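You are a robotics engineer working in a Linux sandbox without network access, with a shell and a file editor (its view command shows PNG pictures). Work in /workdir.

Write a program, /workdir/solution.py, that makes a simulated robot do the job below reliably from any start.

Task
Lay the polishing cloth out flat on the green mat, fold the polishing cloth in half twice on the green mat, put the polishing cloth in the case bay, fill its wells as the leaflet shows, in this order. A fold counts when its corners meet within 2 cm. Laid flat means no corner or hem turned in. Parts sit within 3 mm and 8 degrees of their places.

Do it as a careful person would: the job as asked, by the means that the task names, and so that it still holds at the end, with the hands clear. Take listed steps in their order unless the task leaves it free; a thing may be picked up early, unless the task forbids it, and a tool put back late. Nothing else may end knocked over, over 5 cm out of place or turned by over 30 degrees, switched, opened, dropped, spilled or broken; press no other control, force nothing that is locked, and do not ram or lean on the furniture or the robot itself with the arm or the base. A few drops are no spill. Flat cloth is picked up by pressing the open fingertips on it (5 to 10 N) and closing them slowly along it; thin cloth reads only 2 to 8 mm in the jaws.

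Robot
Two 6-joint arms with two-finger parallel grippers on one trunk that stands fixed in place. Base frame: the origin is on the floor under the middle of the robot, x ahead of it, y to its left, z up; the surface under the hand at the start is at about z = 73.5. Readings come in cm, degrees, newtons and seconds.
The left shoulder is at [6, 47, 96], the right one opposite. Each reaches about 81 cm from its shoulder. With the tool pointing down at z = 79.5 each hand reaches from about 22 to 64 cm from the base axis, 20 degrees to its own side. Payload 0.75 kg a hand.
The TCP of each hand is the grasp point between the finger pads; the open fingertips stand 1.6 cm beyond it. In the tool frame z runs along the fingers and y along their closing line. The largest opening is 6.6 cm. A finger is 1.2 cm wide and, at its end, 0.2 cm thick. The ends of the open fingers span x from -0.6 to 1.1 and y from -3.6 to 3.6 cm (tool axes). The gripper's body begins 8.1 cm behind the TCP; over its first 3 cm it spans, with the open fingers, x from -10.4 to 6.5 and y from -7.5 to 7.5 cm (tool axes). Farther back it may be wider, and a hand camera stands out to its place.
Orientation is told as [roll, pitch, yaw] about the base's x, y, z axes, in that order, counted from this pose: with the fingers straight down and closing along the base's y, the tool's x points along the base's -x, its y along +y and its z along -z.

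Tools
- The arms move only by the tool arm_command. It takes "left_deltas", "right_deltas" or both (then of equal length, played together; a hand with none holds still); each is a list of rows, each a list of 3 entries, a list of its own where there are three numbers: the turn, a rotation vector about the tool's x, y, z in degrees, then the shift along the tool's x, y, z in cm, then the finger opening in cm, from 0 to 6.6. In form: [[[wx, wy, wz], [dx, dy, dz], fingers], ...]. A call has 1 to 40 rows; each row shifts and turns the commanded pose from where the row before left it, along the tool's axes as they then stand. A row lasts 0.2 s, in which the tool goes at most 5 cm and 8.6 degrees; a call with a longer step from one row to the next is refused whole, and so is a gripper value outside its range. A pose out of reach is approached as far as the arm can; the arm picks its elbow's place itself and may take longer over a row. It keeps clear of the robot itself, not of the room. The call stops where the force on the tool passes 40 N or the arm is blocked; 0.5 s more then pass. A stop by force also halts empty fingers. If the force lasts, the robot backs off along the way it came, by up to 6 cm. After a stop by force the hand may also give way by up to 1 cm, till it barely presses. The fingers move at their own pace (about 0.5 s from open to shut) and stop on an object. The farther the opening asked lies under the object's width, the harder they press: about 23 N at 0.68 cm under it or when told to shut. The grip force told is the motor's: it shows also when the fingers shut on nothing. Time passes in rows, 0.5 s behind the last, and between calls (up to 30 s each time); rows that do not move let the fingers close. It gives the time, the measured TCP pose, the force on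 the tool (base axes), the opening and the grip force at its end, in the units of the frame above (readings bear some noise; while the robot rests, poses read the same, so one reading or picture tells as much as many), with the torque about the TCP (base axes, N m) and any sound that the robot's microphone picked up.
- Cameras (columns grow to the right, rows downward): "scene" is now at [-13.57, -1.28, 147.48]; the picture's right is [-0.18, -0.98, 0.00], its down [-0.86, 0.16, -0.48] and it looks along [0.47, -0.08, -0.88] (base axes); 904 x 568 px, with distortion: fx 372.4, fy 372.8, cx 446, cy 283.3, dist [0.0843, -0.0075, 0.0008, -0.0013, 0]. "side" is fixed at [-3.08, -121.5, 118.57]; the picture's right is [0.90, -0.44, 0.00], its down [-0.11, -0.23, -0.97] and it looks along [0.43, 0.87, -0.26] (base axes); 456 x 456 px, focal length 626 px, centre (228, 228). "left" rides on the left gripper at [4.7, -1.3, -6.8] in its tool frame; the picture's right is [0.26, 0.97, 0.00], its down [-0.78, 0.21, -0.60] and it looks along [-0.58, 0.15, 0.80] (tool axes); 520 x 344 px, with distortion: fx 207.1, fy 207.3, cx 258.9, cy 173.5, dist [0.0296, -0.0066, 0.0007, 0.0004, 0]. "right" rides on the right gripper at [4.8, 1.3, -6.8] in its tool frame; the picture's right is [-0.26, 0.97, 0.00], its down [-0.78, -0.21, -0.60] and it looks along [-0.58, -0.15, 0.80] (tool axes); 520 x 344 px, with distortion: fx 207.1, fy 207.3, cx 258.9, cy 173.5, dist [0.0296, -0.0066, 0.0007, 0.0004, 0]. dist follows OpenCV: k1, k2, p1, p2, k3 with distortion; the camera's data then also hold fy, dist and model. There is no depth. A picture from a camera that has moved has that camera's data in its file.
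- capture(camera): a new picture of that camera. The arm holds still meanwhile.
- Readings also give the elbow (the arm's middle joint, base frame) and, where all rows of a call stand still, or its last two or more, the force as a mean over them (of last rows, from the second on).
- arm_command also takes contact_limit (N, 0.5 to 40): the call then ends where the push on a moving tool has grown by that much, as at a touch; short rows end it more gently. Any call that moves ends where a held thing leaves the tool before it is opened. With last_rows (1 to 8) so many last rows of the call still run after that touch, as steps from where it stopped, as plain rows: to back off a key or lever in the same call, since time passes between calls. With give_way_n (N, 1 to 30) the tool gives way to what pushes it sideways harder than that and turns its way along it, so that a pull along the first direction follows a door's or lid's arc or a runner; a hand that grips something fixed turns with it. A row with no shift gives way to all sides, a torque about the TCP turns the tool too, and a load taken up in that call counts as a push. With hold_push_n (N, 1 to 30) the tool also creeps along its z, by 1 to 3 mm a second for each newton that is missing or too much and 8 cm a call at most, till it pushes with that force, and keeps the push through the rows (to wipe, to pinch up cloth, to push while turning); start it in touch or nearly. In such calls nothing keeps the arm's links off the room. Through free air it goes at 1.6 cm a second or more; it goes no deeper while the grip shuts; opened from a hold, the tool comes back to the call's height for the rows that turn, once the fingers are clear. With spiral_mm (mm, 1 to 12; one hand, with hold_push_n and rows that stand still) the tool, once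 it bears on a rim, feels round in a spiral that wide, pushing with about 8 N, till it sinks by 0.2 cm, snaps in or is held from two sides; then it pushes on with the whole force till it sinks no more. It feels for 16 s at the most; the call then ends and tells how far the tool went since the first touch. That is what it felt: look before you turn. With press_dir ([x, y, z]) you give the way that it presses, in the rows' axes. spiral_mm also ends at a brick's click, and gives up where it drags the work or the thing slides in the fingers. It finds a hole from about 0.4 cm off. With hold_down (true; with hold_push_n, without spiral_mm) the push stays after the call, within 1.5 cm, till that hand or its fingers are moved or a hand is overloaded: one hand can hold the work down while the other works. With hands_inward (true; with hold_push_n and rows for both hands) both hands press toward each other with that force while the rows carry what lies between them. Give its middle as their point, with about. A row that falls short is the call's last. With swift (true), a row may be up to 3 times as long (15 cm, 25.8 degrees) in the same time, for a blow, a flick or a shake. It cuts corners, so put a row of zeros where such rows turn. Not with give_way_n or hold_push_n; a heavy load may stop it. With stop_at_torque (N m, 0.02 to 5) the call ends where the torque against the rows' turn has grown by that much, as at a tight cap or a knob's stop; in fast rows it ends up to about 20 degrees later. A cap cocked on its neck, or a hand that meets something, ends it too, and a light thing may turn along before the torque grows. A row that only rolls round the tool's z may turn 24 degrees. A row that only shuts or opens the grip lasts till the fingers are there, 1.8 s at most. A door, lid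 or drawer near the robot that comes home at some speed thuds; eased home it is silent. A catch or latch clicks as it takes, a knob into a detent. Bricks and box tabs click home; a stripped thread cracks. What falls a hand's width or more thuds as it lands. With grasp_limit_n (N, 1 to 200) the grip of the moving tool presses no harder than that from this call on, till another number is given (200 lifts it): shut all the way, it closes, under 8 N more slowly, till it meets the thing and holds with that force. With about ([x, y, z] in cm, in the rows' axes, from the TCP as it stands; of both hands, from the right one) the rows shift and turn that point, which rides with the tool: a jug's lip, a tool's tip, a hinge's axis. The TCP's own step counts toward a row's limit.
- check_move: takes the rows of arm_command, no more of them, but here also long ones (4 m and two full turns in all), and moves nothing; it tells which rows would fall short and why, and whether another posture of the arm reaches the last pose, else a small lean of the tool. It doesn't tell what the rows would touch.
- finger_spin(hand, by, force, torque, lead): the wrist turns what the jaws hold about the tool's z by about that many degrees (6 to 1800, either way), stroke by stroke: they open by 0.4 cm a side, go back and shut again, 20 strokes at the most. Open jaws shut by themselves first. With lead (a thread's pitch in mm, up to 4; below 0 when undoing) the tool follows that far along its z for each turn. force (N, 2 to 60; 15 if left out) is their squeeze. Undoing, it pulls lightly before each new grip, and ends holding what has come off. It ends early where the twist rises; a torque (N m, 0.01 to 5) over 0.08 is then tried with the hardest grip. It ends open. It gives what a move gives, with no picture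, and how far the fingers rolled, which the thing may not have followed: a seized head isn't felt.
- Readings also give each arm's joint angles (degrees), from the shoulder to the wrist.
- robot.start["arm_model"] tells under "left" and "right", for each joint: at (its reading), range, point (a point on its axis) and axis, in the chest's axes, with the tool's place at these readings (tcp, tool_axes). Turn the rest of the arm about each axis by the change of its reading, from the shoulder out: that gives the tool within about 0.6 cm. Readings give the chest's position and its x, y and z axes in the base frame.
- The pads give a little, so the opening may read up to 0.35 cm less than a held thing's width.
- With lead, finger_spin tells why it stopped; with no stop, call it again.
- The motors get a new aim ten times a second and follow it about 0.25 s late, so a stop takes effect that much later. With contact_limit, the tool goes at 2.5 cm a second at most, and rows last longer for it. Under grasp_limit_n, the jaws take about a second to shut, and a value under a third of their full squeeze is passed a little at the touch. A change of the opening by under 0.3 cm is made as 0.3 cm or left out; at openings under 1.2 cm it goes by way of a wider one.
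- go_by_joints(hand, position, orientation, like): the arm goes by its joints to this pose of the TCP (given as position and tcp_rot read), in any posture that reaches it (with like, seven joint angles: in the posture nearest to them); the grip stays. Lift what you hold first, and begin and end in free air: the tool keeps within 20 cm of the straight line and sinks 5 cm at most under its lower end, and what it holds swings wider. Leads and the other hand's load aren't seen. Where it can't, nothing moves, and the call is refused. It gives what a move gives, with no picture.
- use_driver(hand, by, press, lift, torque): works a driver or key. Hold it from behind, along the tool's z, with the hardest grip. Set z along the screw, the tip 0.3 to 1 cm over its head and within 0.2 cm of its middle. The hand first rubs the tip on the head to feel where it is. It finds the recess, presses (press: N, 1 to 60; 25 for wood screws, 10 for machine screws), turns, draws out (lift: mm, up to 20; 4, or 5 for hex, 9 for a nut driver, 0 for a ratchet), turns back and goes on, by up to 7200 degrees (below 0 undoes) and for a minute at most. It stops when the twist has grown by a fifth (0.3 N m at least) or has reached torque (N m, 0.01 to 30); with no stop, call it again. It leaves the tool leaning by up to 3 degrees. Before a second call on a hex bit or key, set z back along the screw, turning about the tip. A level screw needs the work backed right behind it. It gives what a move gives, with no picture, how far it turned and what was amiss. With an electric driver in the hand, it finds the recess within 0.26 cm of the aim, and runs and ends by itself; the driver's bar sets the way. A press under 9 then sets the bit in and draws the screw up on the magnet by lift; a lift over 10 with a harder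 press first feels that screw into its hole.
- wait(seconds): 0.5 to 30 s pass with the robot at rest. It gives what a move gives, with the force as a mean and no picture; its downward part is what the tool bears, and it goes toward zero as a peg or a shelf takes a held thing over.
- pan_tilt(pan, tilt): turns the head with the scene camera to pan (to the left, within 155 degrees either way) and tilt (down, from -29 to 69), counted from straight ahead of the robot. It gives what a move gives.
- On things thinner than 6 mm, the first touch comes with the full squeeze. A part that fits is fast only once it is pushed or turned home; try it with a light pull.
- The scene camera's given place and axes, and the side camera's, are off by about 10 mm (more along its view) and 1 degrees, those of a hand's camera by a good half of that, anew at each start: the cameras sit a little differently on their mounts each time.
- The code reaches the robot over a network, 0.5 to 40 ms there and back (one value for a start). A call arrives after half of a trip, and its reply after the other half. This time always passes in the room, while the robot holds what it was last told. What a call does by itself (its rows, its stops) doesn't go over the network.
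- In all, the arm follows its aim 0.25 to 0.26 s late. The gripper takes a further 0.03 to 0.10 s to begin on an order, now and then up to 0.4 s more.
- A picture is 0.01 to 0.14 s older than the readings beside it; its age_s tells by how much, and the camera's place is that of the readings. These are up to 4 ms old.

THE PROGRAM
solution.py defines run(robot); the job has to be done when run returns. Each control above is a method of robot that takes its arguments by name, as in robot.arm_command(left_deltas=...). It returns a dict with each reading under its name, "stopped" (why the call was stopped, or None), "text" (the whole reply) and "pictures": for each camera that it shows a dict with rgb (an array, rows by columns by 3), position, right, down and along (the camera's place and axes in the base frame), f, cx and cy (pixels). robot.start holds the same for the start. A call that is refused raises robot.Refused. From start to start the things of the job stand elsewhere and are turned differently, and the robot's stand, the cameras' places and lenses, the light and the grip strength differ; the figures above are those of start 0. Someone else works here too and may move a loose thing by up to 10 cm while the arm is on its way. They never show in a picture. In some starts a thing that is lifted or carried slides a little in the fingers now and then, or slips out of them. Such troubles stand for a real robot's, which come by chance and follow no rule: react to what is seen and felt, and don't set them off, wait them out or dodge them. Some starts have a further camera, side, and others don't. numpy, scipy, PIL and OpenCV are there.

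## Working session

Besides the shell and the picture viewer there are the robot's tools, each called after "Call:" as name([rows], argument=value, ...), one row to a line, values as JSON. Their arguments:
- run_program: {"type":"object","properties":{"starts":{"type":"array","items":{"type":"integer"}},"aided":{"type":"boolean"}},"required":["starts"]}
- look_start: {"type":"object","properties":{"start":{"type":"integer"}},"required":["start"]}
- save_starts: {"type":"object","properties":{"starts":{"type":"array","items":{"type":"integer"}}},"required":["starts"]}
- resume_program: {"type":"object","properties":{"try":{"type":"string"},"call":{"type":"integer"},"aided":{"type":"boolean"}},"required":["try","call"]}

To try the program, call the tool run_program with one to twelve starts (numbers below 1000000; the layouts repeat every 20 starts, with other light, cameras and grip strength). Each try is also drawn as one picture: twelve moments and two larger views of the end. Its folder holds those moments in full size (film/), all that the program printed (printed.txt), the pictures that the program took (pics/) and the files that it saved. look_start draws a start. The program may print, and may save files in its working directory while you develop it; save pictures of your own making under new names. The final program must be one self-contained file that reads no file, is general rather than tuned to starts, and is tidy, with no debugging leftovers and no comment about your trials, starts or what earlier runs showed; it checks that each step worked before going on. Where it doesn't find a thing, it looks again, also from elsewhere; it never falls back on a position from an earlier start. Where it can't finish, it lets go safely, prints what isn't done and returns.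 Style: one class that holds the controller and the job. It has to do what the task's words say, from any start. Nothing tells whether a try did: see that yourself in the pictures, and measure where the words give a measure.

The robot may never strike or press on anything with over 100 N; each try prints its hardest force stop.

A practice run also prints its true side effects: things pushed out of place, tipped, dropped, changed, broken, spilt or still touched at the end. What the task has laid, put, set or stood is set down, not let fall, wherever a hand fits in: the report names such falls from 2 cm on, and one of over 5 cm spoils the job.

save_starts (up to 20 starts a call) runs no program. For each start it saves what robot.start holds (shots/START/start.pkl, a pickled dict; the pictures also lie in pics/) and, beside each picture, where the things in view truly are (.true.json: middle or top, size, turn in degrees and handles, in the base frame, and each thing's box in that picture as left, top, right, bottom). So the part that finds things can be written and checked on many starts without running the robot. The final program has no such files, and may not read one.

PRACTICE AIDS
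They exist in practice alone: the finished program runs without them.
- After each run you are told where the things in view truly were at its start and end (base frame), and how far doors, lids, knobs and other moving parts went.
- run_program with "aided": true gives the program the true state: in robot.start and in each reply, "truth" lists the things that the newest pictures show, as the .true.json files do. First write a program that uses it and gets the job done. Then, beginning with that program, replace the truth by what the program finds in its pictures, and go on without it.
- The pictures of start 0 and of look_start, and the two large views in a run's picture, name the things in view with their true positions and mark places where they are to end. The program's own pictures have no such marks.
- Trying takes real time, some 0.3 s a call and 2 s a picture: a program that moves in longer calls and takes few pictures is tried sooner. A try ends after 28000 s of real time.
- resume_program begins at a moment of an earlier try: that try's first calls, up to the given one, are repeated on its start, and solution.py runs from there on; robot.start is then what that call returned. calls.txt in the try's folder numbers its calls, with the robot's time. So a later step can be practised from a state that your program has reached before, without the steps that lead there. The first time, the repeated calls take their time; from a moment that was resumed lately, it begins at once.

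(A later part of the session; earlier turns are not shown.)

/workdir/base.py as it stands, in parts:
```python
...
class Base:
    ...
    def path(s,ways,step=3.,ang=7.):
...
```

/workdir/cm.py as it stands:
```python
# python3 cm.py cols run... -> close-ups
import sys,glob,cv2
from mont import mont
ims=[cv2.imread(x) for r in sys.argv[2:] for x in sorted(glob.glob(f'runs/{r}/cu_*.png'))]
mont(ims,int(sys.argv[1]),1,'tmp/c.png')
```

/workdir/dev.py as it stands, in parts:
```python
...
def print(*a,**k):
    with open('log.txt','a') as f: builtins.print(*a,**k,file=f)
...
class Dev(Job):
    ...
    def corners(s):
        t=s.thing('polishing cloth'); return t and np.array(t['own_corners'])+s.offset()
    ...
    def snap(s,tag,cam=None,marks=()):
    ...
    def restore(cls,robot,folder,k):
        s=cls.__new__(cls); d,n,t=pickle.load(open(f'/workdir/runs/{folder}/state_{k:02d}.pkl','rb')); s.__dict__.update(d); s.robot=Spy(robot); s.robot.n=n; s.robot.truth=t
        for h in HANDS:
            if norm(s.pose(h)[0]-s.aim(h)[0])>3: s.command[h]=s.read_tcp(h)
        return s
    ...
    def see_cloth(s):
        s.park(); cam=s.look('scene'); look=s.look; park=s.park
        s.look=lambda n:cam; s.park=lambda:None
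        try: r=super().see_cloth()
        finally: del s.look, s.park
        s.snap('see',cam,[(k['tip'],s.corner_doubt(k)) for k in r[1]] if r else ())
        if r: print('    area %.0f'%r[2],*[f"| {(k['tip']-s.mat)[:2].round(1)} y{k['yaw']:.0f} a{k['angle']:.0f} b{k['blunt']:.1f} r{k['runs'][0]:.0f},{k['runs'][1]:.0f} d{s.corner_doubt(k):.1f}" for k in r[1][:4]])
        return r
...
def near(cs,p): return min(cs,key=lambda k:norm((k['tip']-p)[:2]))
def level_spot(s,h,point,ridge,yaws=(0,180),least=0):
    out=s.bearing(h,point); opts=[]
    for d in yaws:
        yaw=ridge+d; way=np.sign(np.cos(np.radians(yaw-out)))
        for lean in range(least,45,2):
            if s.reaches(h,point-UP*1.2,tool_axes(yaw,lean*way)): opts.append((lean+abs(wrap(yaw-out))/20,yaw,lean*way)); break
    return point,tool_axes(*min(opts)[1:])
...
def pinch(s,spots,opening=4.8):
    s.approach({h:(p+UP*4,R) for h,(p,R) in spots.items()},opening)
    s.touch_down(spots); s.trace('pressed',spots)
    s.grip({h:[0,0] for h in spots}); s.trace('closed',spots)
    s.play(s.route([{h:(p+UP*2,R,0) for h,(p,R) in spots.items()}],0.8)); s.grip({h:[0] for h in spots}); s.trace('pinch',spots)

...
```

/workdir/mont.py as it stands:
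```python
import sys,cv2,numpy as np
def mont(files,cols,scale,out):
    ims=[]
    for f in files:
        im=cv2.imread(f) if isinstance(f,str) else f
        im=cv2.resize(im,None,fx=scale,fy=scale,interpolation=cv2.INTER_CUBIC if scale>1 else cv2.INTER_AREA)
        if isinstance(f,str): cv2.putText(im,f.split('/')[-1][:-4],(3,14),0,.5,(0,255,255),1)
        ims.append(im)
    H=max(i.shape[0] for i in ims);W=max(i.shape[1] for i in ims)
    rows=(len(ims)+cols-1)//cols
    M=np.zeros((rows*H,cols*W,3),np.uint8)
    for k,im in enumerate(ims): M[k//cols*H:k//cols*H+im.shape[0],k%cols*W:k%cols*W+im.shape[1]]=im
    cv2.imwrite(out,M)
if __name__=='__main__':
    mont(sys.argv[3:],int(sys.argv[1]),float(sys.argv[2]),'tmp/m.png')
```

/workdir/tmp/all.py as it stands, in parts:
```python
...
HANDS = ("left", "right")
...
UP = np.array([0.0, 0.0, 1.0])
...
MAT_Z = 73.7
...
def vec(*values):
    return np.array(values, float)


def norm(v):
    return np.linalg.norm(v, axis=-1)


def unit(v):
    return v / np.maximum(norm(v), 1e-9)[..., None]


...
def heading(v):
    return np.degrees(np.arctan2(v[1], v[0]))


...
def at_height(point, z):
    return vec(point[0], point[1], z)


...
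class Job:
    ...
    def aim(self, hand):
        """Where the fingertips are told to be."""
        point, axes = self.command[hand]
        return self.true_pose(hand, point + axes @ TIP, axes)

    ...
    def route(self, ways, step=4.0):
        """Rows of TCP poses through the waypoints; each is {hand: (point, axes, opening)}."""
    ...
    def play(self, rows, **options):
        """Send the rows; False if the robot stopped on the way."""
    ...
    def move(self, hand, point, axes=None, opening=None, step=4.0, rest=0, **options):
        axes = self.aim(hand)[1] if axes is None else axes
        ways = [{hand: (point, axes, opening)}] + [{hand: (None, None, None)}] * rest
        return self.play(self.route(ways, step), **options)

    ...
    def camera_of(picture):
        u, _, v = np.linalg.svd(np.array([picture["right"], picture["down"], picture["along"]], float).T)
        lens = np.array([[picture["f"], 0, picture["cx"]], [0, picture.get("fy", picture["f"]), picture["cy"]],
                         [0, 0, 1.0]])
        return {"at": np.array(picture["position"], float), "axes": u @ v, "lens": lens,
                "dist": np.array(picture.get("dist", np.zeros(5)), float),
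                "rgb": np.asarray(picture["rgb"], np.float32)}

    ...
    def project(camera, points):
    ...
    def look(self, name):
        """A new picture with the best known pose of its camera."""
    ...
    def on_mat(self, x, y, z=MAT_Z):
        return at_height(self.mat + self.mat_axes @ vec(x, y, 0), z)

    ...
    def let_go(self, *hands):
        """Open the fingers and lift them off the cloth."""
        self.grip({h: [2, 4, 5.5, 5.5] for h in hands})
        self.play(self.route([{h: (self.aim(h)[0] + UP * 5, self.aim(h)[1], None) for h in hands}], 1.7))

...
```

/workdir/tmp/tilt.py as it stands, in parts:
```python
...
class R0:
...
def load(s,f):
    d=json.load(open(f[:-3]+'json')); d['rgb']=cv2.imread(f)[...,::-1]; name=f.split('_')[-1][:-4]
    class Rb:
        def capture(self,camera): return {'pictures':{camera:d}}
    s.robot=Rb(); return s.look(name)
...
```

```bash
cd /workdir; cat src/40_cloth_hand.py dev.py; cat runs/023_start0/solution.py; cat v.sh
```

```text
    # ----------------------------------------------------- handling the cloth

    def surface(self, point):
        return MAT_Z if np.abs((point - self.mat) @ self.mat_axes)[:2].max() < MAT / 2 else TABLE_Z

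    def corner_spot(self, hand, corner, inset, skew=0):
        """Where and how to pinch a corner with level fingertips, best across its middle line; or None."""
        point = corner["tip"] + toward(corner["yaw"]) * inset
        point = at_height(point, self.surface(point))
        out = self.bearing(hand, point)
        options = []
        for change in range(-180, 180, 10):
            yaw = corner["yaw"] + skew + change
            if abs(wrap(yaw - out)) > 130:
                continue
            way = np.sign(np.cos(np.radians(yaw - out)))
            for lean in range(0, 39 if way > 0 else 31, 2):
                if self.reaches(hand, point - UP * 1.2, tool_axes(yaw, lean * way)):
                    options.append((lean / 2 + abs(wrap(change, 180)) + abs(wrap(yaw - out)) / 20, yaw, lean * way))
                    break
        return (point, tool_axes(*min(options)[1:])) if options else None

    def touch_down(self, spots):
        """Bring the fingertips down on {hand: (point, axes)} and press them on."""
        for height in (3.2, 2.4, 1.8, 1.3, 0.9, 0.6):
            self.steer({h: (point + UP * height, axes) for h, (point, axes) in spots.items()})
        free = {h: self.reading[h + "_ft_force"][2] for h in spots}
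        sink = {h: self.pose(h)[0][2] - point[2] + 0.35 for h, (point, _) in spots.items()}
        for _ in range(4):
            self.play(self.route([{h: (self.aim(h)[0] - UP * sink[h], self.aim(h)[1], None) for h in spots}], 0.6))
            sink = {h: 0.3 * (self.reading[h + "_ft_force"][2] - free[h] < 6) for h in spots}
            if not any(sink.values()):
                break

    def holds_cloth(self, hand):
        return self.opening[hand] == 0 and self.reading[hand + "_opening"] > 0.06

    def take_corners(self, corners, inset=1.1):
        """Pinch {hand: corner} and lift them a little; False if one cannot be had."""
        corners = dict(corners)
        for more, skew in ((0, 0), (0.3, 0), (0.5, 40), (0.8, -40)):
            spots = {h: self.corner_spot(h, corners[h], inset + more, skew) for h in corners if not self.holds_cloth(h)}
            if None in spots.values():
                return False
            self.approach({h: (point + UP * 4.5, axes) for h, (point, axes) in spots.items()}, OPEN)
            for h in spots:
                corners[h] = self.corner_from_hand(h, corners[h])
                spots[h] = corners[h] and self.corner_spot(h, corners[h], inset + more, skew)
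                if spots[h] is None:
                    return False
                self.grip_turn[h] = yaw_of(spots[h][1]) - corners[h]["yaw"]
            self.approach({h: (point + UP * 4, axes) for h, (point, axes) in spots.items()}, 4.6 + 2 * more)
            self.touch_down(spots)
            self.grip({h: [0, 0] for h in spots})
            self.play(self.route([{h: (point + UP * 2, axes, 0) for h, (point, axes) in spots.items()}], 0.8))
            self.grip({h: [0] for h in spots})
            self.trace("pinch", spots)
            if all(self.holds_cloth(h) for h in corners):
                return True
        return False

    def held_station(self, hand, point, inward, least=0):
        """The station at which the held corner's middle line points inward, as far as the wrist turns."""
        yaw, out = self.station(hand)[1], self.bearing(hand, point)
        return point, np.clip(yaw + wrap(inward + self.grip_turn[hand] - yaw), out - 140, out + 140), least

    def let_go(self, *hands):
        """Open the fingers and lift them off the cloth."""
        self.grip({h: [2, 4, 5.5, 5.5] for h in hands})
        self.play(self.route([{h: (self.aim(h)[0] + UP * 5, self.aim(h)[1], None) for h in hands}], 1.7))

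    def drag_corner(self, hand, corner, goal):
        """Draw the cloth along the table by one corner."""
        if not self.take_corners({hand: corner}):
            return False
        start = self.aim(hand)[0]
        back = heading(start - goal)
        self.carry([{hand: self.held_station(hand, at_height(goal + toward(back) * gap, z), back)}
                    for gap, z in ((6, MAT_Z + 3), (2.5, MAT_Z + 0.8), (0, MAT_Z + 0.3))])
        self.trace("dragged", [hand])
        self.let_go(hand)
        return True

    def hem_stations(self, x, y, height, span, way, least=0):
        """Both hands on a hem that lies across at x, with the cloth toward way (1 ahead, -1 behind)."""
        return {h: self.held_station(h, vec(x, y + SIDE[h] * span / 2, MAT_Z + height), -SIDE[h] * (90 - 45 * way),
                                     least) for h in HANDS}

    def hang(self, x, y, span, way):
        """Lift the two held corners till the cloth hangs free at x, with the hem between them drawn straight."""
        now = {h: self.station(h) for h in HANDS}
        gap = np.clip(norm(now["left"][0] - now["right"][0]), 20, span - 1)
        self.carry([{h: (point + UP * 4, yaw, lean) for h, (point, yaw, lean) in now.items()},
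                    self.hem_stations(x, y, CLOTH - 7, gap, way, 25)], 3.5)
        self.carry([self.hem_stations(x, y, CLOTH + 3, span, way, 25)], 1.4)
        self.trace("hang", HANDS)
        return all(self.holds_cloth(h) for h in HANDS)

    def hand_gap(self):
        return norm(self.pose("left")[0] - self.pose("right")[0])

    def draw_taut(self, x, y, height, span, way):
        """Part the hands till the hem between them holds them back; gives the span that it allows."""
        for span in np.arange(span, span + 9, 0.7):
            self.carry([self.hem_stations(x, y, height, span, way, 25)], 1)
            if span - self.hand_gap() > 1.9:
                break
        return self.hand_gap() - 0.3

    def lay(self, start, end, y, span, way, run=9, speed=4.6, height=CLOTH + 2.5):
        """Swing the hanging cloth's lower hem out to x = start and draw the rest flat to x = end."""
        while self.ways_along([self.hem_stations(start, y, height, span, way)] * 2) is None:
            start -= 0.5 * way
        lean = max(25, *(lean_of(axes) for _, axes, _ in
                         self.ways_along([self.hem_stations(start, y, height, span, way)] * 2)[0].values()))
        self.carry([self.hem_stations(start - way * run, y, height, span, way, lean)], 1)
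        stations = [self.hem_stations(start + (end - start) * part, y, z, span, way, lean * (1 - part))
                    for part, z in ((0, height), (0.8, 6), (0.93, 1.5), (1, 0.3))]
        while len(stations) > 2 and self.ways_along(stations) is None:
            stations.pop()
        self.carry(stations, speed)
        self.trace("laid", HANDS)
        self.let_go(*HANDS)

    def trace(self, tag, hands):
        pass
import glob,sys,time,pickle
_src=''.join(open(f).read() for f in sorted(glob.glob('/workdir/src/[0-9]*.py')))
exec(compile(_src,'/workdir/tmp/all.py','exec'))
try: open('/workdir/tmp/all.py','w').write(_src)
except OSError: pass
np.set_printoptions(precision=2,suppress=True,linewidth=200)
def rpy(R): return Rotation.from_matrix(R@TOOL_DOWN).as_euler('xyz',degrees=True)
import builtins
def print(*a,**k):
    with open('log.txt','a') as f: builtins.print(*a,**k,file=f)
class Spy:
    """Robot wrapper that keeps the truth and prints stops."""
    def __init__(s,robot):
        s.r=robot; s.start=robot.start; s.Refused=robot.Refused; s.truth=robot.start.get('truth'); s.n=0; s.clock=0
    def __getattr__(s,name):
        def call(**kw):
            r=getattr(s.r,name)(**kw); s.n+=1; s.clock=r.get('clock',s.clock)
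            if name=='capture' and 'truth' in r: s.truth=r['truth']
            if r.get('stopped'): print(f'  [{s.n}] STOP',r['stopped'][:160])
            if name=='arm_command':
                for l in r['text'].split('\n'):
                    if not l.startswith(('left_','right_','clock','chest','head','left joints allow','right joints allow','truth','stops so far')) and not r.get('stopped') and l.strip(): print(f'  [{s.n}] TEXT',l[:250])
            return r
        return call
class Dev(Job):
    def __init__(s,robot):
        super().__init__(Spy(robot)); s.k=0
    def thing(s,name):
        for t in s.robot.truth or []:
            if t['name']==name: return t
    def show(s,h,tag=''):
        r=s.reading; p,R=s.pose(h); a,B=s.aim(h)
        print(f"[{s.robot.n}] {tag} t={r['clock']} {h} aim {a} {rpy(B).round()} off {p-a} F {r[h+'_ft_force']} op {r[h+'_opening']} gf {r[h+'_grip_force']}")
    def offset(s):
        t=s.thing('green mat'); return s.mat-np.array(t['top']) if t else np.zeros(3)
    def corners(s):
        t=s.thing('polishing cloth'); return t and np.array(t['own_corners'])+s.offset()
    def topview(s,cam,x0=-26,x1=24,y0=-44,y1=46,res=0.125,z=73.8):
        X=np.stack(np.meshgrid(np.arange(x1,x0,-res)+s.mat[0],np.arange(y1,y0,-res)+s.mat[1],[z],indexing='ij'),-1)[:,:,0]
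        im=np.clip(s.sample(cam['rgb'],s.project(cam,X)),0,255).astype(np.uint8)[...,::-1].copy()
        return im,lambda p:(int((s.mat[1]+y1-p[1])/res),int((s.mat[0]+x1-p[0])/res))
    def snap(s,tag,cam=None,marks=()):
        cam=cam or s.look('scene'); im,px=s.topview(cam); c=s.corners(); t=s.thing('polishing cloth')
        if c is not None:
            for i,p in enumerate(c): cv2.circle(im,px(p),2,(255,0,0),-1); cv2.putText(im,str(i),px(p),0,.5,(255,255,255))
            print(f'[{s.robot.n}] SNAP {s.k} {tag} t={s.robot.clock}',(c-s.mat).round(1).tolist(),'top',t['top_z'],'open',t['lies_open'])
        for p,d in marks: cv2.circle(im,px(p),5,(0,255,255) if d<1.2 else (0,0,255),1)
        cv2.putText(im,f'{s.k} {tag}',(3,16),0,.6,(0,255,255),2); cv2.imwrite(f'top_{s.k:02d}.png',im)
        pickle.dump((tag,dict(cam,rgb=np.clip(cam['rgb'],0,255).astype(np.uint8)),s.mat,s.mat_axes,c,t),open(f'snap_{s.k:02d}.pkl','wb')); s.k+=1
        pickle.dump(({k:v for k,v in s.__dict__.items() if k!='robot'},s.robot.n,s.robot.truth),open(f'state_{s.k-1:02d}.pkl','wb'))
        return cam
    @classmethod
    def restore(cls,robot,folder,k):
        s=cls.__new__(cls); d,n,t=pickle.load(open(f'/workdir/runs/{folder}/state_{k:02d}.pkl','rb')); s.__dict__.update(d); s.robot=Spy(robot); s.robot.n=n; s.robot.truth=t
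        for h in HANDS:
            if norm(s.pose(h)[0]-s.aim(h)[0])>3: s.command[h]=s.read_tcp(h)
        return s
    def setup(s):
        s.park(); assert s.calibrate_head()
        for h in HANDS: assert s.calibrate_arm(h); print(h,s.mount[h][0]-s.told_mount[h][0],[e for _,e in s.arm_errors[h]])
        print('mat',s.mat,rotvec(s.mat_axes),'offset',s.offset(),'head',s.head_error,s.gains)
    def side(s,tag):
        try: cv2.imwrite(f'side_{tag}.png',np.asarray(s.robot.capture(camera='side')['pictures']['side']['rgb'])[...,::-1])
        except Exception as e: pass
    def trace(s,tag,hands):
        r=s.reading
        print(f"[{s.robot.n}] {tag} t={r['clock']}",*[f"| {h[0]} at {(s.pose(h)[0]-s.mat).round(1)} lag {(s.aim(h)[0]-s.pose(h)[0]).round(1)} yaw {yaw_of(s.pose(h)[1]):.0f} lean {np.degrees(np.arccos(-s.pose(h)[1][2,2])):.0f} F {r[h+'_ft_force']} op {r[h+'_opening']} gf {r[h+'_grip_force']}" for h in hands])
        if tag in ('hang',): s.side(f'{s.robot.n:03d}')
    def see_cloth(s):
        s.park(); cam=s.look('scene'); look=s.look; park=s.park
        s.look=lambda n:cam; s.park=lambda:None
        try: r=super().see_cloth()
        finally: del s.look, s.park
        s.snap('see',cam,[(k['tip'],s.corner_doubt(k)) for k in r[1]] if r else ())
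        if r: print('    area %.0f'%r[2],*[f"| {(k['tip']-s.mat)[:2].round(1)} y{k['yaw']:.0f} a{k['angle']:.0f} b{k['blunt']:.1f} r{k['runs'][0]:.0f},{k['runs'][1]:.0f} d{s.corner_doubt(k):.1f}" for k in r[1][:4]])
        return r
    def shot(s,h,tag,centre=None,half=55,zoom=3):
        """Upright close-up from a hand's camera, saved as cu_NN.png."""
        cam=s.look(h); c=s.project(cam,s.pose(h)[0] if centre is None else centre)
        im=cv2.getRectSubPix(np.clip(255*(cam['rgb']/255)**0.7,0,255).astype(np.uint8),(2*half,2*half),tuple(np.clip(c,0,519).astype(float)))[::-1,::-1,::-1]
        im=cv2.resize(im,(250,250),interpolation=cv2.INTER_CUBIC); cv2.putText(im,tag,(3,14),0,.45,(0,255,255))
        cv2.imwrite(f'cu_{len(glob.glob("cu_*.png")):02d}.png',im)
    def look_away(s):
        s.park(); s.robot.pan_tilt(pan=150,tilt=-20)
def variant():
    import os
    n=len(glob.glob('/workdir/tmp/var_*')); open(f'/workdir/tmp/var_{n}','w').close(); return n
def near(cs,p): return min(cs,key=lambda k:norm((k['tip']-p)[:2]))
def level_spot(s,h,point,ridge,yaws=(0,180),least=0):
    out=s.bearing(h,point); opts=[]
    for d in yaws:
        yaw=ridge+d; way=np.sign(np.cos(np.radians(yaw-out)))
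        for lean in range(least,45,2):
            if s.reaches(h,point-UP*1.2,tool_axes(yaw,lean*way)): opts.append((lean+abs(wrap(yaw-out))/20,yaw,lean*way)); break
    return point,tool_axes(*min(opts)[1:])
def refit(s,h):
    cam=s.look(h); ch,seen=s.fit_camera(cam,s.mat_edges(),(12,5,2),vec(.5,.5,.4,1.5,1.5,1.5))
    before=s.pose(h); cam2=s.moved(cam,ch); t=s.pose_behind(cam2); b=s.pose_behind(cam)
    print('refit',h,seen.reshape(4,-1).sum(1),t[0]-b[0],rotvec(t[1]@b[1].T))
    if np.sort(seen.reshape(4,-1).sum(1))[1]>=5:
        for _ in range(2): s.note_arm_error(h,cam['read'],t)
def pinch(s,spots,opening=4.8):
    s.approach({h:(p+UP*4,R) for h,(p,R) in spots.items()},opening)
    s.touch_down(spots); s.trace('pressed',spots)
    s.grip({h:[0,0] for h in spots}); s.trace('closed',spots)
    s.play(s.route([{h:(p+UP*2,R,0) for h,(p,R) in spots.items()}],0.8)); s.grip({h:[0] for h in spots}); s.trace('pinch',spots)

def check(s,ways):
    rows=s.route(ways,4.9); d={}
    for h in rows:
        ps=[s.command[h]+(s.opening[h],)]+rows[h][:40]
        d[h+'_deltas']=[[rotvec(a[1].T@b[1]).tolist(),(a[1].T@(b[0]-a[0])).tolist(),float(b[2])] for a,b in zip(ps,ps[1:])]
    r=s.robot.check_move(**d); print('CHECK',r['text'][:400]); return r
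def edge_spot(s,h,edge,inward,yaw,lean,opening,tilt,gap=0.8):
    """Pose with the outer finger gap outside the edge and lower than the inner one."""
    R=turn(np.cross(inward,UP)*tilt)@tool_axes(yaw,lean)
    p=at_height(edge+inward*(opening/2-gap),MAT_Z+opening/2*np.sin(np.radians(tilt))+0.49*np.sin(np.radians(abs(lean))))
    return p,R
def plough(s,spots,inwards,opening,push,tilt):
    s.approach({h:(p+UP*4,R) for h,(p,R) in spots.items()},opening)
    s.touch_down(spots); s.trace('pressed',spots)
    a={h:s.aim(h) for h in spots}; n=6
    ways=[{h:(a[h][0]+inwards[h]*push*f-UP*opening/2*f*np.sin(np.radians(tilt)),a[h][1],opening*(1-f)) for h in spots} for f in np.repeat(np.arange(1,n+1)/n,2)]
    s.play(s.route(ways[:8],1))
    for h in spots: s.shot(h,f'{h} 2/3')
    s.play(s.route(ways[8:],1)); s.grip({h:[0,0] for h in spots}); s.trace('closed',spots)
    s.play(s.route([{h:(s.pose(h)[0]+UP*2.5,a[h][1],0) for h in spots}],0.8)); s.grip({h:[0] for h in spots}); s.trace('pinch',spots)
import sys; sys.path.insert(0,'/workdir')
from dev import *
from dev import print
def run(robot):
    s=Dev.restore(robot,'015_start0',5)
    o,cs,A=s.see_cloth(); c=s.corners()
    m={'left':(c[0]+c[3])/2,'right':(c[1]+c[2])/2}; ac=unit(at_height(m['left']-m['right'],0))
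    pts={h:at_height(m[h]-ac*SIDE[h]*1.0,MAT_Z+0.1) for h in HANDS}
    S=lambda:{h:level_spot(s,h,pts[h],heading(ac)) for h in HANDS}
    s.approach({h:(p+UP*16,s.leaning(h,p+UP*16,yaw_of(R),lean_of(R))) for h,(p,R) in S().items()},OPEN)
    for h in HANDS: refit(s,h)
    pinch(s,S())
    for h in HANDS: s.shot(h,h)
    s.snap('pinched')
    x,y,_=(pts['left']+pts['right'])/2; g=s.hand_gap()
    H=lambda x,z,span,l=20:{h:(vec(x,y+SIDE[h]*span/2,MAT_Z+z),-SIDE[h]*90,l) for h in HANDS}
    s.carry([H(x,8,g),H(x,16,g)],1.5)
    for span in np.arange(g,g+6,0.7):
        s.carry([H(x,16,span)],1)
        if span-s.hand_gap()>1.9: break
    span=s.hand_gap()-0.3; print('gap',g,'span',span); s.side('hang'); s.snap('hung')
    x0=s.mat[0]+4
    s.carry([H(x0-6,15.5,span)],1.5); s.robot.wait(seconds=1)
    s.carry([H(x0,15.5,span),H(x0-9,8,span),H(x0-15,3,span,30),H(x0-19,1,span,35)],3.5)
    s.trace('laid',HANDS); s.snap('laid')
    s.let_go(*HANDS)
    s.see_cloth(); c=s.corners(); print('off',c[0]-c[3],c[1]-c[2])
# v.sh run topidx : close-ups over top views
python3 tm.py 4 0.8 $1:$2; if ls runs/$1/cu_*.png >/dev/null 2>&1; then python3 cm.py ${3:-6} $1; python3 -c "
import cv2,numpy as np
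a=cv2.imread('tmp/c.png');b=cv2.imread('tmp/m.png');w=max(a.shape[1],b.shape[1])
cv2.imwrite('tmp/m.png',np.vstack([np.pad(x,((0,0),(0,w-x.shape[1]),(0,0))) for x in (b,a)]))"; fi
```

View /workdir/start0/pics/000_scene.png

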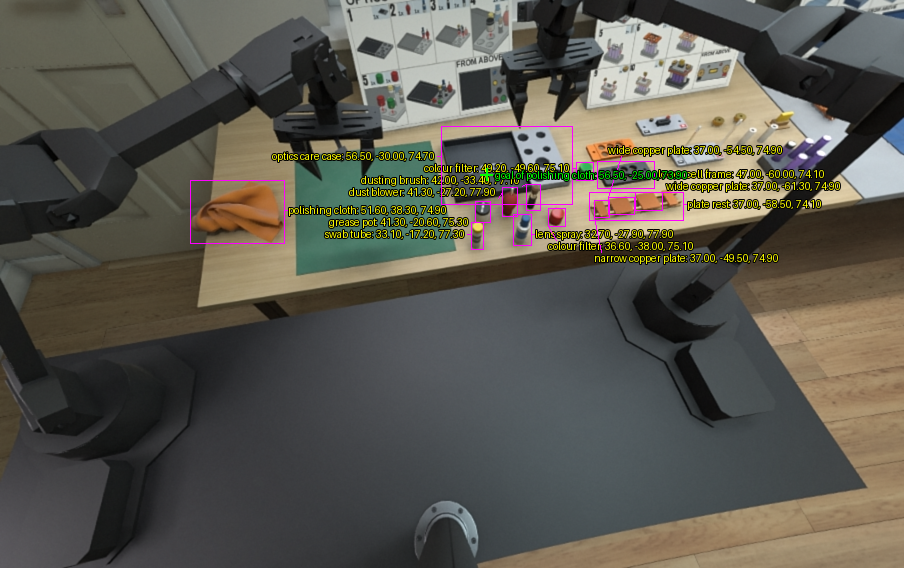

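```bash
cd /workdir; ls shots/0 shots/0/pics; python3 -c "
import json,glob
for f in sorted(glob.glob('shots/0/pics/*scene*.true.json')):
    for t in (lambda d: d if isinstance(d,list) else d.get('things',d))(json.load(open(f))): print(t)
"; cat runs/026_start0/solution.py; cat runs/029_start0/solution.py; cat runs/023_start0/log.txt
```

```text
shots/0:
pics
start.pkl

shots/0/pics:
000_left.json
000_left.png
000_left.true.json
000_right.json
000_right.png
000_right.true.json
000_scene.json
000_scene.png
000_scene.true.json
000_side.json
000_side.png
000_side.true.json
{'name': 'polishing cloth', 'centre': [51.6, 38.3, 74.9], 'corners': [[42.5, 30.1, 73.6], [57.3, 29.7, 73.9], [62.6, 35.6, 73.6], [50.4, 48.1, 72.9]], 'top_z': 78.7, 'own_corners': [[55.9, 45.3, 72.0], [48.5, 39.7, 73.6], [42.5, 30.1, 73.6], [62.6, 35.6, 73.6]], 'lies_open': 0.27, 'box': [190, 180, 284, 243]}
{'name': 'green mat', 'top': [51.0, 6.0, 73.7], 'size': [37.0, 37.0], 'yaw': -90.0}
{'name': 'case bay', 'top': [56.5, -25.0, 73.9], 'size': [19.2, 19.2], 'yaw': -90.0}
{'name': 'lens spray', 'centre': [32.7, -27.9, 77.9], 'size': [2.8, 2.8, 8.8], 'yaw': 76.0, 'tilt': 0, 'foot_top_z': [73.5, 82.3], 'box': [513, 214, 531, 245]}
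{'name': 'dust blower', 'centre': [41.3, -27.2, 77.9], 'size': [3.8, 3.6, 8.8], 'yaw': -83.0, 'tilt': 0, 'foot_top_z': [73.5, 82.3], 'box': [502, 187, 517, 216]}
{'name': 'swab tube', 'centre': [33.1, -17.2, 77.3], 'size': [2.3, 2.3, 7.6], 'yaw': -169.0, 'tilt': 0, 'foot_top_z': [73.5, 81.1], 'box': [471, 222, 483, 249]}
{'name': 'dusting brush', 'centre': [42.0, -33.4, 77.1], 'size': [2.0, 1.9, 7.2], 'yaw': -109.0, 'tilt': 0, 'foot_top_z': [73.5, 80.7], 'box': [526, 184, 540, 210]}
{'name': 'grease pot', 'centre': [41.3, -20.6, 75.3], 'size': [3.7, 3.7, 3.6], 'yaw': 159.0, 'tilt': 0, 'foot_top_z': [73.5, 77.1], 'box': [475, 201, 490, 222]}
{'name': 'colour filter', 'centre': [36.6, -38.0, 75.1], 'size': [3.2, 3.2, 3.2], 'yaw': -121.0, 'tilt': 0, 'foot_top_z': [73.5, 76.7], 'box': [548, 208, 565, 226]}
{'name': 'colour filter', 'centre': [49.2, -49.6, 75.1], 'size': [3.2, 3.2, 3.2], 'yaw': 172.0, 'tilt': 0, 'foot_top_z': [73.5, 76.7], 'box': [576, 162, 593, 180]}
{'name': 'optics care case', 'centre': [56.5, -30.0, 74.7], 'size': [30.0, 20.0, 2.4], 'yaw': -90.0, 'tilt': 0, 'foot_top_z': [73.5, 75.9], 'box': [441, 126, 572, 204]}
{'name': 'narrow copper plate', 'centre': [37.0, -49.5, 74.9], 'size': [2.1, 4.6, 0.4], 'yaw': -90.0, 'tilt': 0, 'foot_top_z': [74.7, 75.1], 'box': [594, 200, 609, 217]}
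{'name': 'wide copper plate', 'centre': [37.0, -54.5, 74.9], 'size': [4.5, 4.6, 0.4], 'yaw': -90.0, 'tilt': 0, 'foot_top_z': [74.7, 75.1], 'box': [608, 197, 634, 214]}
{'name': 'plate rest', 'centre': [37.0, -58.5, 74.1], 'size': [4.4, 21.6, 1.2], 'yaw': 0.0, 'tilt': 0, 'foot_top_z': [73.5, 74.7], 'box': [589, 192, 683, 220]}
{'name': 'wide copper plate', 'centre': [37.0, -61.3, 74.9], 'size': [4.5, 4.6, 0.4], 'yaw': -90.0, 'tilt': 0, 'foot_top_z': [74.7, 75.1], 'box': [635, 192, 662, 210]}
{'name': 'lower cell frame', 'centre': [47.0, -60.0, 74.1], 'size': [12.4, 5.6, 1.2], 'yaw': -90.0, 'tilt': 0, 'foot_top_z': [73.5, 74.7], 'box': [597, 161, 654, 188]}
import sys; sys.path.insert(0,'/workdir')
from dev import *
from dev import print
def run(robot):
    s=Dev.restore(robot,'023_start0',10)
    o,cs,A=s.see_cloth(); s.trace('parked',HANDS); T=lambda x,y:near(cs,s.on_mat(x,y))['tip']
    m={'left':(T(5,15)+T(5,-15))/2-vec(.5,0,0),'right':(T(-11,15)+T(-11,-15))/2}; ac=unit(at_height(m['left']-m['right'],0))
    pts={h:at_height(m[h]-ac*SIDE[h]*1.3,MAT_Z+0.2) for h in HANDS}
    S={'left':level_spot(s,'left',pts['left'],heading(ac),(0,),26),'right':level_spot(s,'right',pts['right'],heading(ac),(180,),26)}
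    print({h:(S[h][0]-s.mat,rpy(S[h][1])) for h in S})
    for h in ('right','left'):
        s.approach({h:(S[h][0]+UP*12+vec(0,SIDE[h]*8,0),S[h][1])},OPEN)
    check(s,[{h:(S[h][0]+UP*d,S[h][1],None) for h in S} for d in (4,0)])
    s.play(s.route([{h:(S[h][0]+UP*5,S[h][1],None) for h in S}],3))
    pinch(s,S,5.2); s.side('p')
    for h in HANDS: s.shot(h,h)
    s.snap('pinched')
    c=(pts['left']+pts['right'])/2; g=s.hand_gap()
    P=lambda dy,z,span:{h:(at_height(c+ac*SIDE[h]*span/2+vec(-2,dy,0)*(z<15.9),MAT_Z+z),S[h][1],None) for h in HANDS}
    s.play(s.route([P(0,16,g)],1.5))
    for span in np.arange(g,g+4,0.6):
        s.play(s.route([P(0,16,span)],1))
        if span-s.hand_gap()>1.7: break
    span=s.hand_gap()-0.2; print('gap',g,'span',span); s.side('hang'); s.snap('hung')
    st={h:s.station(h) for h in HANDS}
    H=lambda dy,z:{h:(P(dy,z,span)[h][0],st[h][1],st[h][2]) for h in HANDS}
    s.carry([H(3,15.8)],1.5); s.robot.wait(seconds=1)
    print(s.carry([H(9,15.8),H(0,8),H(-6,3),H(-10,1.2)],3.5))
    s.trace('laid',HANDS); s.snap('laid')
    s.let_go(*HANDS)
    s.play(s.route([{h:(s.aim(h)[0]+vec(0,SIDE[h]*12,8),s.aim(h)[1],None) for h in HANDS}],3))
    s.see_cloth(); c=s.corners(); print('spread',norm(c[:,None]-c[None]).max())
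import sys; sys.path.insert(0,'/workdir')
from dev import *
from dev import print
def run(robot):
    s=Dev.restore(robot,'023_start0',10); v=variant()
    o,cs,A=s.see_cloth(); T=lambda x,y:near(cs,s.on_mat(x,y)); h='left'
    a,b=T(5,15)['tip']-vec(.6,0,0),T(5,-15)['tip']-vec(.5,0,0); inward=np.cross(UP,unit(a-b))
    if v==0:
        s.take_corners({h:T(5,15)},2.0); s.shot(h,'up'); p,R=s.aim(h)
        s.move(h,p+UP*4+vec(-1,-1,0),R,step=1); s.shot(h,'up 6',half=110); s.snap('up')
        s.move(h,at_height(p,MAT_Z+1),R,step=1); s.let_go(h); s.shot(h,'let go',p,70)
        s.see_cloth()
    else:
        e=a+(b-a)*0.3; op=5.5; tilt=10
        p,R=edge_spot(s,h,e,inward,heading(b-a),14,op,tilt,1.2)
        s.approach({h:(p+UP*14,R)},op); refit(s,h)
        s.approach({h:(p+UP*4,R)},op); s.touch_down({h:(p,R)}); s.trace('pressed',[h]); s.shot(h,'pressed',half=90)
        q=s.aim(h)[0]
        for d in (2.5,4,5.5):
            s.move(h,q+inward*d+UP*0.3,s.aim(h)[1],step=0.5); s.trace('pushed',[h]); s.shot(h,f'push {d}',half=90)
        q,R=s.aim(h); outer=q-inward*op/2-UP*op/2*np.sin(np.radians(tilt))
        s.play(s.route([{h:(outer+(q-outer)*(1-f)+UP*0.3,R,op*(1-f))} for f in np.linspace(0.1,1,10)],1)); s.grip({h:[0,0]}); s.trace('closed',[h])
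        s.move(h,s.pose(h)[0]+UP*3,R,0,step=1,rest=2); s.trace('up',[h]); s.shot(h,'up',half=90)
        p,R=s.aim(h); s.move(h,p+UP*5,R,step=1); s.snap('up')
        s.move(h,at_height(e+inward*1,MAT_Z+1.2),R,step=1); s.let_go(h); s.shot(h,'let go',e,70)
        s.see_cloth()
[119] SNAP 6 see t=166.5 [[-16.9, 13.1, 1.1], [-16.0, -15.3, 0.3], [13.7, -15.1, 0.5], [11.4, 14.6, 0.5]] top 75.2 open 0.96
    area 842 | [ 14.1 -15. ] y136 a88 b0.2 r31,32 d0.0 | [12.1 14.8] y-133 a87 b0.4 r32,32 d0.3 | [-15.6 -15.9] y46 a86 b0.5 r32,32 d0.5 | [-15.9  13.7] y-55 a70 b0.4 r32,4 d1.3
refit left [19 17  9 29] [ 0.06 -0.03 -0.05] [ 0.    0.16 -1.06]
refit right [21 30  7 12] [-0.05  0.58 -0.08] [-0.3  -0.2   0.09]
[131] pressed t=178.1 | l at [-2.8 12.8  0.1] lag [ 0.   0.1 -0.9] yaw -87 lean 0 F [-13.9, 8.8, 13.2] op 4.72 gf 0.0 | r at [ -1.2 -14.3   0.2] lag [-0.4  0.2 -0.8] yaw 93 lean 2 F [-12.3, -10.7, 9.9] op 4.78 gf 0.1
[132] closed t=183.9 | l at [-2.5 12.7  0.1] lag [-0.2  0.3 -0.9] yaw -87 lean 0 F [-6.1, 4.7, 9.4] op 0.34 gf 6.6 | r at [ -1.1 -14.    0.2] lag [-0.5 -0.1 -0.8] yaw 93 lean 2 F [-11.2, -10.1, 9.2] op 0.32 gf 4.7
[134] pinch t=185.9 | l at [-3.  12.9  1.1] lag [ 0.3 -0.   1. ] yaw -87 lean 1 F [2.6, -2.7, -5.7] op 0.26 gf 5.1 | r at [ -1.6 -14.6   0.5] lag [0.4 0.4 1.6] yaw 93 lean 1 F [-0.6, -0.7, -5.7] op 0.29 gf 4.6
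[137] SNAP 7 pinched t=185.9 [[-15.8, 13.8, 0.4], [-14.4, -15.8, 0.1], [11.8, -15.3, 0.5], [10.4, 14.4, 0.5]] top 76.1 open 0.91
gap 27.537240688811377 span 28.599626006538365
[146] SNAP 8 hung t=193.1 [[-2.5, 13.8, 2.1], [-3.2, -15.2, 1.6], [-1.7, -15.6, 1.8], [-1.8, 13.4, 2.5]] top 90.3 open 0.07
[149] laid t=198.1 | l at [-7.9 13.5  5.1] lag [-7.1  0.1 -4.1] yaw -90 lean 32 F [7.5, -4.6, -5.4] op 0.26 gf 4.9 | r at [ -8.1 -15.2   4.5] lag [-6.9  0.3 -3.5] yaw 90 lean 24 F [8.1, 8.0, -3.9] op 0.29 gf 4.1
[150] SNAP 9 laid t=198.1 [[3.1, 13.9, 0.3], [4.2, -15.4, 0.2], [4.3, -15.9, 0.8], [3.0, 13.4, 1.1]] top 79.8 open 0.45
[154] SNAP 10 see t=206.6 [[3.1, 13.8, 0.4], [4.1, -15.4, 0.1], [4.2, -15.9, 0.8], [2.8, 13.3, 1.1]] top 74.8 open 0.51
    area 452 | [  4.8 -16.1] y136 a88 b0.1 r32,17 d0.0 | [-10.5 -16.6] y46 a91 b0.4 r16,32 d0.5 | [-11.7  13.2] y-44 a87 b0.5 r32,18 d0.6 | [ 4.2 14.1] y-135 a81 b0.7 r17,13 d1.2
off [ 0.3  0.5 -0.7] [-0.1  0.5 -0.7]
```

```bash
cd /workdir; cat runs/027_start0/solution.py; cat runs/027_start0/log.txt | cut -c1-260; cat runs/028_start0/log.txt | cut -c1-260; cat runs/029_start0/log.txt | cut -c1-260; cat tm.py cm.py
```

```text
import sys; sys.path.insert(0,'/workdir')
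from dev import *
from dev import print
def run(robot):
    s=Dev.restore(robot,'023_start0',10)
    o,cs,A=s.see_cloth(); T=lambda x,y:near(cs,s.on_mat(x,y))['tip']
    a,b=T(5,15),T(5,-15); inward=np.cross(UP,unit(a-b)); h='left'
    for f,lean,op,tilt,push in ((0.2,8,4.4,4,2.2),(0.55,30,4.4,4,2.2)):
        e=a+(b-a)*f
        plough(s,{h:edge_spot(s,h,e,inward,heading(b-a),lean,op,tilt)},{h:inward},op,push,tilt)
        s.shot(h,'up'); p,R=s.aim(h)
        s.move(h,p+UP*4,R,step=1); s.shot(h,'up 6',half=110); s.snap('up')
        s.move(h,at_height(e+inward*0.5,MAT_Z+1.2),R,step=1); s.let_go(h); s.shot(h,'let go',e,70)
        s.see_cloth()
[156] SNAP 11 see t=209.2 [[3.1, 13.8, 0.4], [4.1, -15.4, 0.1], [4.2, -15.9, 0.8], [2.8, 13.3, 1.1]] top 74.8 open 0.51
    area 452 | [  4.8 -16.1] y137 a88 b0.2 r32,17 d0.0 | [-10.5 -16.6] y46 a91 b0.4 r16,32 d0.4 | [-11.7  13.2] y-44 a88 b0.5 r32,18 d0.5 | [ 4.2 14.1] y-136 a80 b0.7 r17,10 d1.3
[165] pressed t=219.7 | l at [3.1 7.8 0.5] lag [-1.1 -0.5 -1.4] yaw -89 lean 9 F [-14.4, 10.2, 10.8] op 4.29 gf 0.1
[169] closed t=224.2 | l at [2.2 8.  0.5] lag [-2.3 -0.7 -1.6] yaw -88 lean 10 F [15.2, -8.0, 6.4] op 0.78 gf 6.4
[171] pinch t=226.6 | l at [2.7 8.2 3.5] lag [-0.4 -0.2 -0.5] yaw -89 lean 9 F [-16.6, 9.0, 2.5] op 0.13 gf 23.1
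[175] SNAP 12 up t=228.0 [[3.1, 13.8, 0.6], [4.2, -15.4, 0.2], [5.9, -14.6, 0.7], [1.8, 13.8, 5.7]] top 79.7 open 0.5
[181] SNAP 13 see t=236.8 [[3.1, 13.9, 0.1], [4.2, -15.4, 0.1], [6.5, -15.1, 0.6], [5.1, 13.9, 0.3]] top 75.2 open 0.53
    area 458 | [ -8.8 -16.5] y48 a89 b0.4 r17,32 d0.3 | [  6.8 -15.1] y142 a96 b0.0 r32,16 d0.3 | [ 5.5 13.8] y-132 a102 b0.1 r15,6 d0.6 | [-9.6 13.7] y-46 a87 b0.6 r32,17 d0.7
[189] pressed t=247.1 | l at [ 3.6 -3.   1.3] lag [-1.6 -0.4 -2.3] yaw -88 lean 31 F [-17.0, 12.6, 16.1] op 4.24 gf 0.0
[193] closed t=251.6 | l at [ 3.  -2.5  1.3] lag [-3.1 -0.9 -2.4] yaw -87 lean 32 F [16.3, -8.4, 7.7] op 0.0 gf 14.8
[195] pinch t=254.4 | l at [ 3.5 -2.1  4. ] lag [-0.5 -0.4 -0.2] yaw -89 lean 30 F [-19.8, 10.3, 2.3] op 0.0 gf 14.4
[199] SNAP 14 up t=255.8 [[3.1, 13.9, 0.1], [4.2, -15.4, 0.1], [6.8, -14.8, 0.5], [5.3, 13.7, 0.4]] top 75.2 open 0.52
  [200] STOP stopped in row 7 (left hand): the force on the tool passed its limit at 40 N (the readings are from after the stop); the commanded pose is now the measured one
  [201] TEXT stops so far: 1, the hardest at 40 N
  [202] TEXT stops so far: 1, the hardest at 40 N
  [204] TEXT stops so far: 1, the hardest at 40 N
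[205] SNAP 15 see t=265.5 [[3.1, 13.9, 0.1], [4.2, -15.4, 0.1], [6.8, -14.8, 0.5], [5.3, 13.7, 0.4]] top 75.2 open 0.52
    area 460 | [ -8.9 -16.5] y48 a88 b0.4 r17,32 d0.3 | [ 5.9 13.9] y-134 a91 b0.4 r16,32 d0.3 | [  7.2 -14.7] y147 a95 b0.1 r9,9 d0.4 | [-9.7 13.7] y-45 a86 b0.6 r32,18 d0.9
[156] SNAP 11 see t=209.2 [[3.1, 13.8, 0.4], [4.1, -15.4, 0.1], [4.2, -15.9, 0.8], [2.8, 13.3, 1.1]] top 74.8 open 0.51
    area 452 | [  4.8 -16.1] y137 a88 b0.2 r32,17 d0.0 | [-10.5 -16.6] y46 a91 b0.4 r16,32 d0.4 | [-11.7  13.2] y-44 a88 b0.5 r32,18 d0.5 | [ 4.2 14.1] y-136 a80 b0.7 r17,10 d1.3
[169] pinch t=227.8 | l at [ 1.5 12.5  1.1] lag [-0.  -0.4  0.9] yaw 50 lean 1 F [2.6, -2.6, -5.2] op 0.29 gf 23.0
[173] SNAP 12 up t=229.3 [[2.7, 13.8, 5.5], [4.6, -14.3, 0.2], [5.7, -13.6, 0.7], [2.6, 13.2, 6.4]] top 80.3 open 0.46
[179] SNAP 13 see t=237.6 [[2.3, 14.8, 0.9], [4.6, -14.3, 0.2], [5.7, -13.6, 0.6], [2.6, 14.8, 1.7]] top 77.1 open 0.46
    area 394 | [ -8.1 -15.9] y51 a91 b0.4 r15,27 d0.3 | [-8.1 14.1] y-59 a89 b0.5 r12,8 d0.6 | [  6.  -13.9] y148 a102 b0.3 r32,6 d0.6 | [ 3.8 15.1] y-134 a55 b0.4 r5,4 d2.4
[156] SNAP 11 see t=209.2 [[3.1, 13.8, 0.4], [4.1, -15.4, 0.1], [4.2, -15.9, 0.8], [2.8, 13.3, 1.1]] top 74.8 open 0.51
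    area 452 | [  4.8 -16.1] y137 a88 b0.2 r32,17 d0.0 | [-10.5 -16.6] y46 a91 b0.4 r16,32 d0.4 | [-11.7  13.2] y-44 a88 b0.5 r32,18 d0.5 | [ 4.2 14.1] y-136 a80 b0.7 r17,10 d1.3
refit left [ 0  0 11 22] [-0.12  0.61 -1.29] [2.34 2.69 0.36]
[166] pressed t=220.2 | l at [2.4 5.1 1. ] lag [-1.8 -0.9 -1.6] yaw -88 lean 17 F [-12.2, 7.7, 12.0] op 5.31 gf 0.1
[168] pushed t=222.0 | l at [1.3 5.4 1. ] lag [-3.1 -1.2 -1.3] yaw -87 lean 17 F [18.2, -8.0, 3.2] op 5.55 gf 1.6
[170] pushed t=223.4 | l at [0.  5.6 1. ] lag [-3.3 -1.4 -1.3] yaw -87 lean 17 F [16.5, -7.0, 4.0] op 5.57 gf 1.8
[172] pushed t=224.8 | l at [-1.2  5.7  1. ] lag [-3.6 -1.5 -1.2] yaw -87 lean 17 F [18.1, -5.2, 5.0] op 5.57 gf 2.5
[175] closed t=228.3 | l at [-0.9  4.7  0.6] lag [-1.1 -0.5 -1.1] yaw -88 lean 17 F [-16.4, 12.2, 8.9] op 0.59 gf 3.8
[176] up t=230.2 | l at [-0.6  5.3  2.5] lag [-0.3 -0.6  1.2] yaw -88 lean 17 F [-2.0, 0.7, -6.2] op 0.35 gf 22.7
[179] SNAP 12 up t=231.8 [[3.8, 10.0, 5.7], [4.6, -13.3, 0.2], [5.1, -12.8, 0.6], [3.4, 10.8, 7.2]] top 83.4 open 0.37
  [180] STOP stopped in row 9 (left hand): the force on the tool passed its limit at 40 N (the readings are from after the stop); the commanded pose is now the measured one
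[185] SNAP 13 see t=240.9 [[5.9, 12.3, 0.6], [4.6, -13.3, 0.3], [5.2, -12.9, 0.6], [5.6, 12.3, 1.0]] top 78.3 open 0.34
    area 323 | [  5.5 -13.2] y144 a100 b0.3 r10,9 d0.6 | [ 0.  13.6] y-56 a102 b0.3 r13,7 d0.6 | [ -9.  -13.7] y40 a98 b0.5 r9,7 d1.0 | [ 7.2 12.1] y-150 a108 b0.5 r5,4 d2.0
# python3 tm.py cols scale run[:k,k..] ... -> top views cropped round the mat
import sys,glob,cv2
from mont import mont
ims=[]
for a in sys.argv[3:]:
    r,*k=a.split(':'); f=sorted(glob.glob(f'runs/{r}/top_*.png'))
    if k: f=[f[int(i)] for i in k[0].split(',') if -len(f)<=int(i)<len(f)]
    for x in f:
        im=cv2.imread(x)[15:385,90:560].copy(); cv2.putText(im,r.split('start')[1]+' '+x[-6:-4],(3,16),0,.6,(0,255,255),2); ims.append(im)
mont(ims,int(sys.argv[1]),float(sys.argv[2]),'tmp/m.png')
# python3 cm.py cols run... -> close-ups
import sys,glob,cv2
from mont import mont
ims=[cv2.imread(x) for r in sys.argv[2:] for x in sorted(glob.glob(f'runs/{r}/cu_*.png'))]
mont(ims,int(sys.argv[1]),1,'tmp/c.png')
```

```bash
cd /workdir; cat >> dev.py <<'E'
def view(s,name,tag,centre,half=14):
    """Crop of half cm round a point from any camera, saved as a close-up."""
    cam=s.camera_of(s.robot.capture(camera=name)['pictures'][name]) if name=='side' else s.look(name)
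    c=s.project(cam,centre); n=int(cam['lens'][0,0]*half/((centre-cam['at'])@cam['axes'][:,2]))
    im=cv2.getRectSubPix(np.clip(255*(cam['rgb']/255)**0.8,0,255).astype(np.uint8),(2*n,2*n),tuple(c.astype(float)))[...,::-1]
    if name in HANDS: im=im[::-1,::-1]
    im=cv2.resize(im,(250,250),interpolation=cv2.INTER_CUBIC); cv2.putText(im,tag,(3,14),0,.45,(0,255,255))
    cv2.imwrite(f'cu_{len(glob.glob("cu_*.png")):02d}.png',im)
def spread(s):
    c=s.corners(); print('SPREAD 3d %.2f 2d %.2f'%(norm(c[:,None]-c[None]).max(),norm((c[:,None]-c[None])[...,:2]).max()))
E
cat > solution.py <<'E'
import sys; sys.path.insert(0,'/workdir')
from dev import *
from dev import print
def run(robot):
    s=Dev.restore(robot,'023_start0',10); h='right'
    o,cs,A=s.see_cloth(); T=lambda x,y:near(cs,s.on_mat(x,y))['tip']
    a,b=T(-11,15),T(-11,-15); inward=np.cross(unit(a-b),UP)
    p=at_height((a+b)/2+inward*1.3,MAT_Z+0.1)
    pinch(s,{h:level_spot(s,h,p,heading(inward))},5.2)
    R=s.aim(h)[1]
    for dx,z in ((1,6),(4,12),(8,18),(10,24)):
        s.move(h,p+inward*dx+UP*z,R,step=1.5,rest=1); c=at_height(p+inward*9,MAT_Z+12)
        view(s,'side',f'z{z}',c,16); view(s,'scene',f'z{z}',c,16)
    s.snap('hung')
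    q=p+inward*10
    s.move(h,q+vec(0,10,23),R,step=1.5); s.robot.wait(seconds=1)
    s.play(s.route([{h:(q+vec(0,y,z),R,None)} for y,z in ((10,22),(-4,10),(-10,4),(-14,1))],3))
    s.snap('laid'); s.let_go(h); s.see_cloth(); spread(s)
E
```

```text
(no output)
```

Call:
resume_program(try="023_start0", call=154, aided=true)

```text
start 0: the program ran to its end; ended at 239 s after 35 calls; force stops 0; side effects: none; picture: runs/030_start0/film.png
truly, at the start (base frame, cm): polishing cloth middle [51.6, 38.3, 74.9], its own corners [[55.9, 45.3, 72.0], [48.5, 39.7, 73.6], [42.5, 30.1, 73.6], [62.6, 35.6, 73.6]], 27% lying open; green mat top [51.0, 6.0, 73.7], turned -90.0 degrees; case bay top [56.5, -25.0, 73.9], turned -90.0 degrees; lens spray middle [32.7, -27.9, 77.9], turned 76.0 degrees; dust blower middle [41.3, -27.2, 77.9], turned -83.0 degrees; swab tube middle [33.1, -17.2, 77.3], turned -169.0 degrees; dusting brush middle [42.0, -33.4, 77.1], turned -109.0 degrees; grease pot middle [41.3, -20.6, 75.3], turned 159.0 degrees; colour filter middle [36.6, -38.0, 75.1], turned -121.0 degrees; colour filter middle [49.2, -49.6, 75.1], turned 172.0 degrees; optics care case middle [56.5, -30.0, 74.7], turned -90.0 degrees; narrow copper plate middle [37.0, -49.5, 74.9], turned -90.0 degrees; wide copper plate middle [37.0, -54.5, 74.9], turned -90.0 degrees; plate rest middle [37.0, -58.5, 74.1], turned 0.0 degrees; wide copper plate middle [37.0, -61.3, 74.9], turned -90.0 degrees; lower cell frame middle [47.0, -60.0, 74.1], turned -90.0 degrees
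truly, at the end (base frame, cm): polishing cloth middle [46.9, 3.5, 75.0], its own corners [[49.7, 17.6, 74.7], [52.0, -8.6, 73.8], [51.4, -9.4, 74.4], [49.8, 16.8, 74.9]], 34% lying open; green mat top [51.0, 6.0, 73.7], turned -90.0 degrees; case bay top [56.5, -25.0, 73.9], turned -90.0 degrees; lens spray middle [32.7, -27.9, 77.9], turned 76.0 degrees; dust blower middle [41.3, -27.2, 77.9], turned -83.0 degrees; swab tube middle [33.1, -17.2, 77.3], turned -169.0 degrees; dusting brush middle [42.0, -33.4, 77.1], turned -109.0 degrees; grease pot middle [41.3, -20.6, 75.3], turned 159.0 degrees; colour filter middle [36.6, -38.0, 75.1], turned -121.0 degrees; colour filter middle [49.2, -49.6, 75.1], turned 172.0 degrees; narrow copper plate middle [37.0, -49.5, 74.9], turned -90.0 degrees; wide copper plate middle [37.0, -54.5, 74.9], turned -90.0 degrees; plate rest middle [37.0, -58.5, 74.1], turned 0.0 degrees; wide copper plate middle [37.0, -61.3, 74.9], turned -90.0 degrees; narrow copper plate middle [37.0, -66.7, 74.9], turned -90.0 degrees; lower cell frame middle [47.0, -60.0, 74.1], turned -90.0 degrees
```

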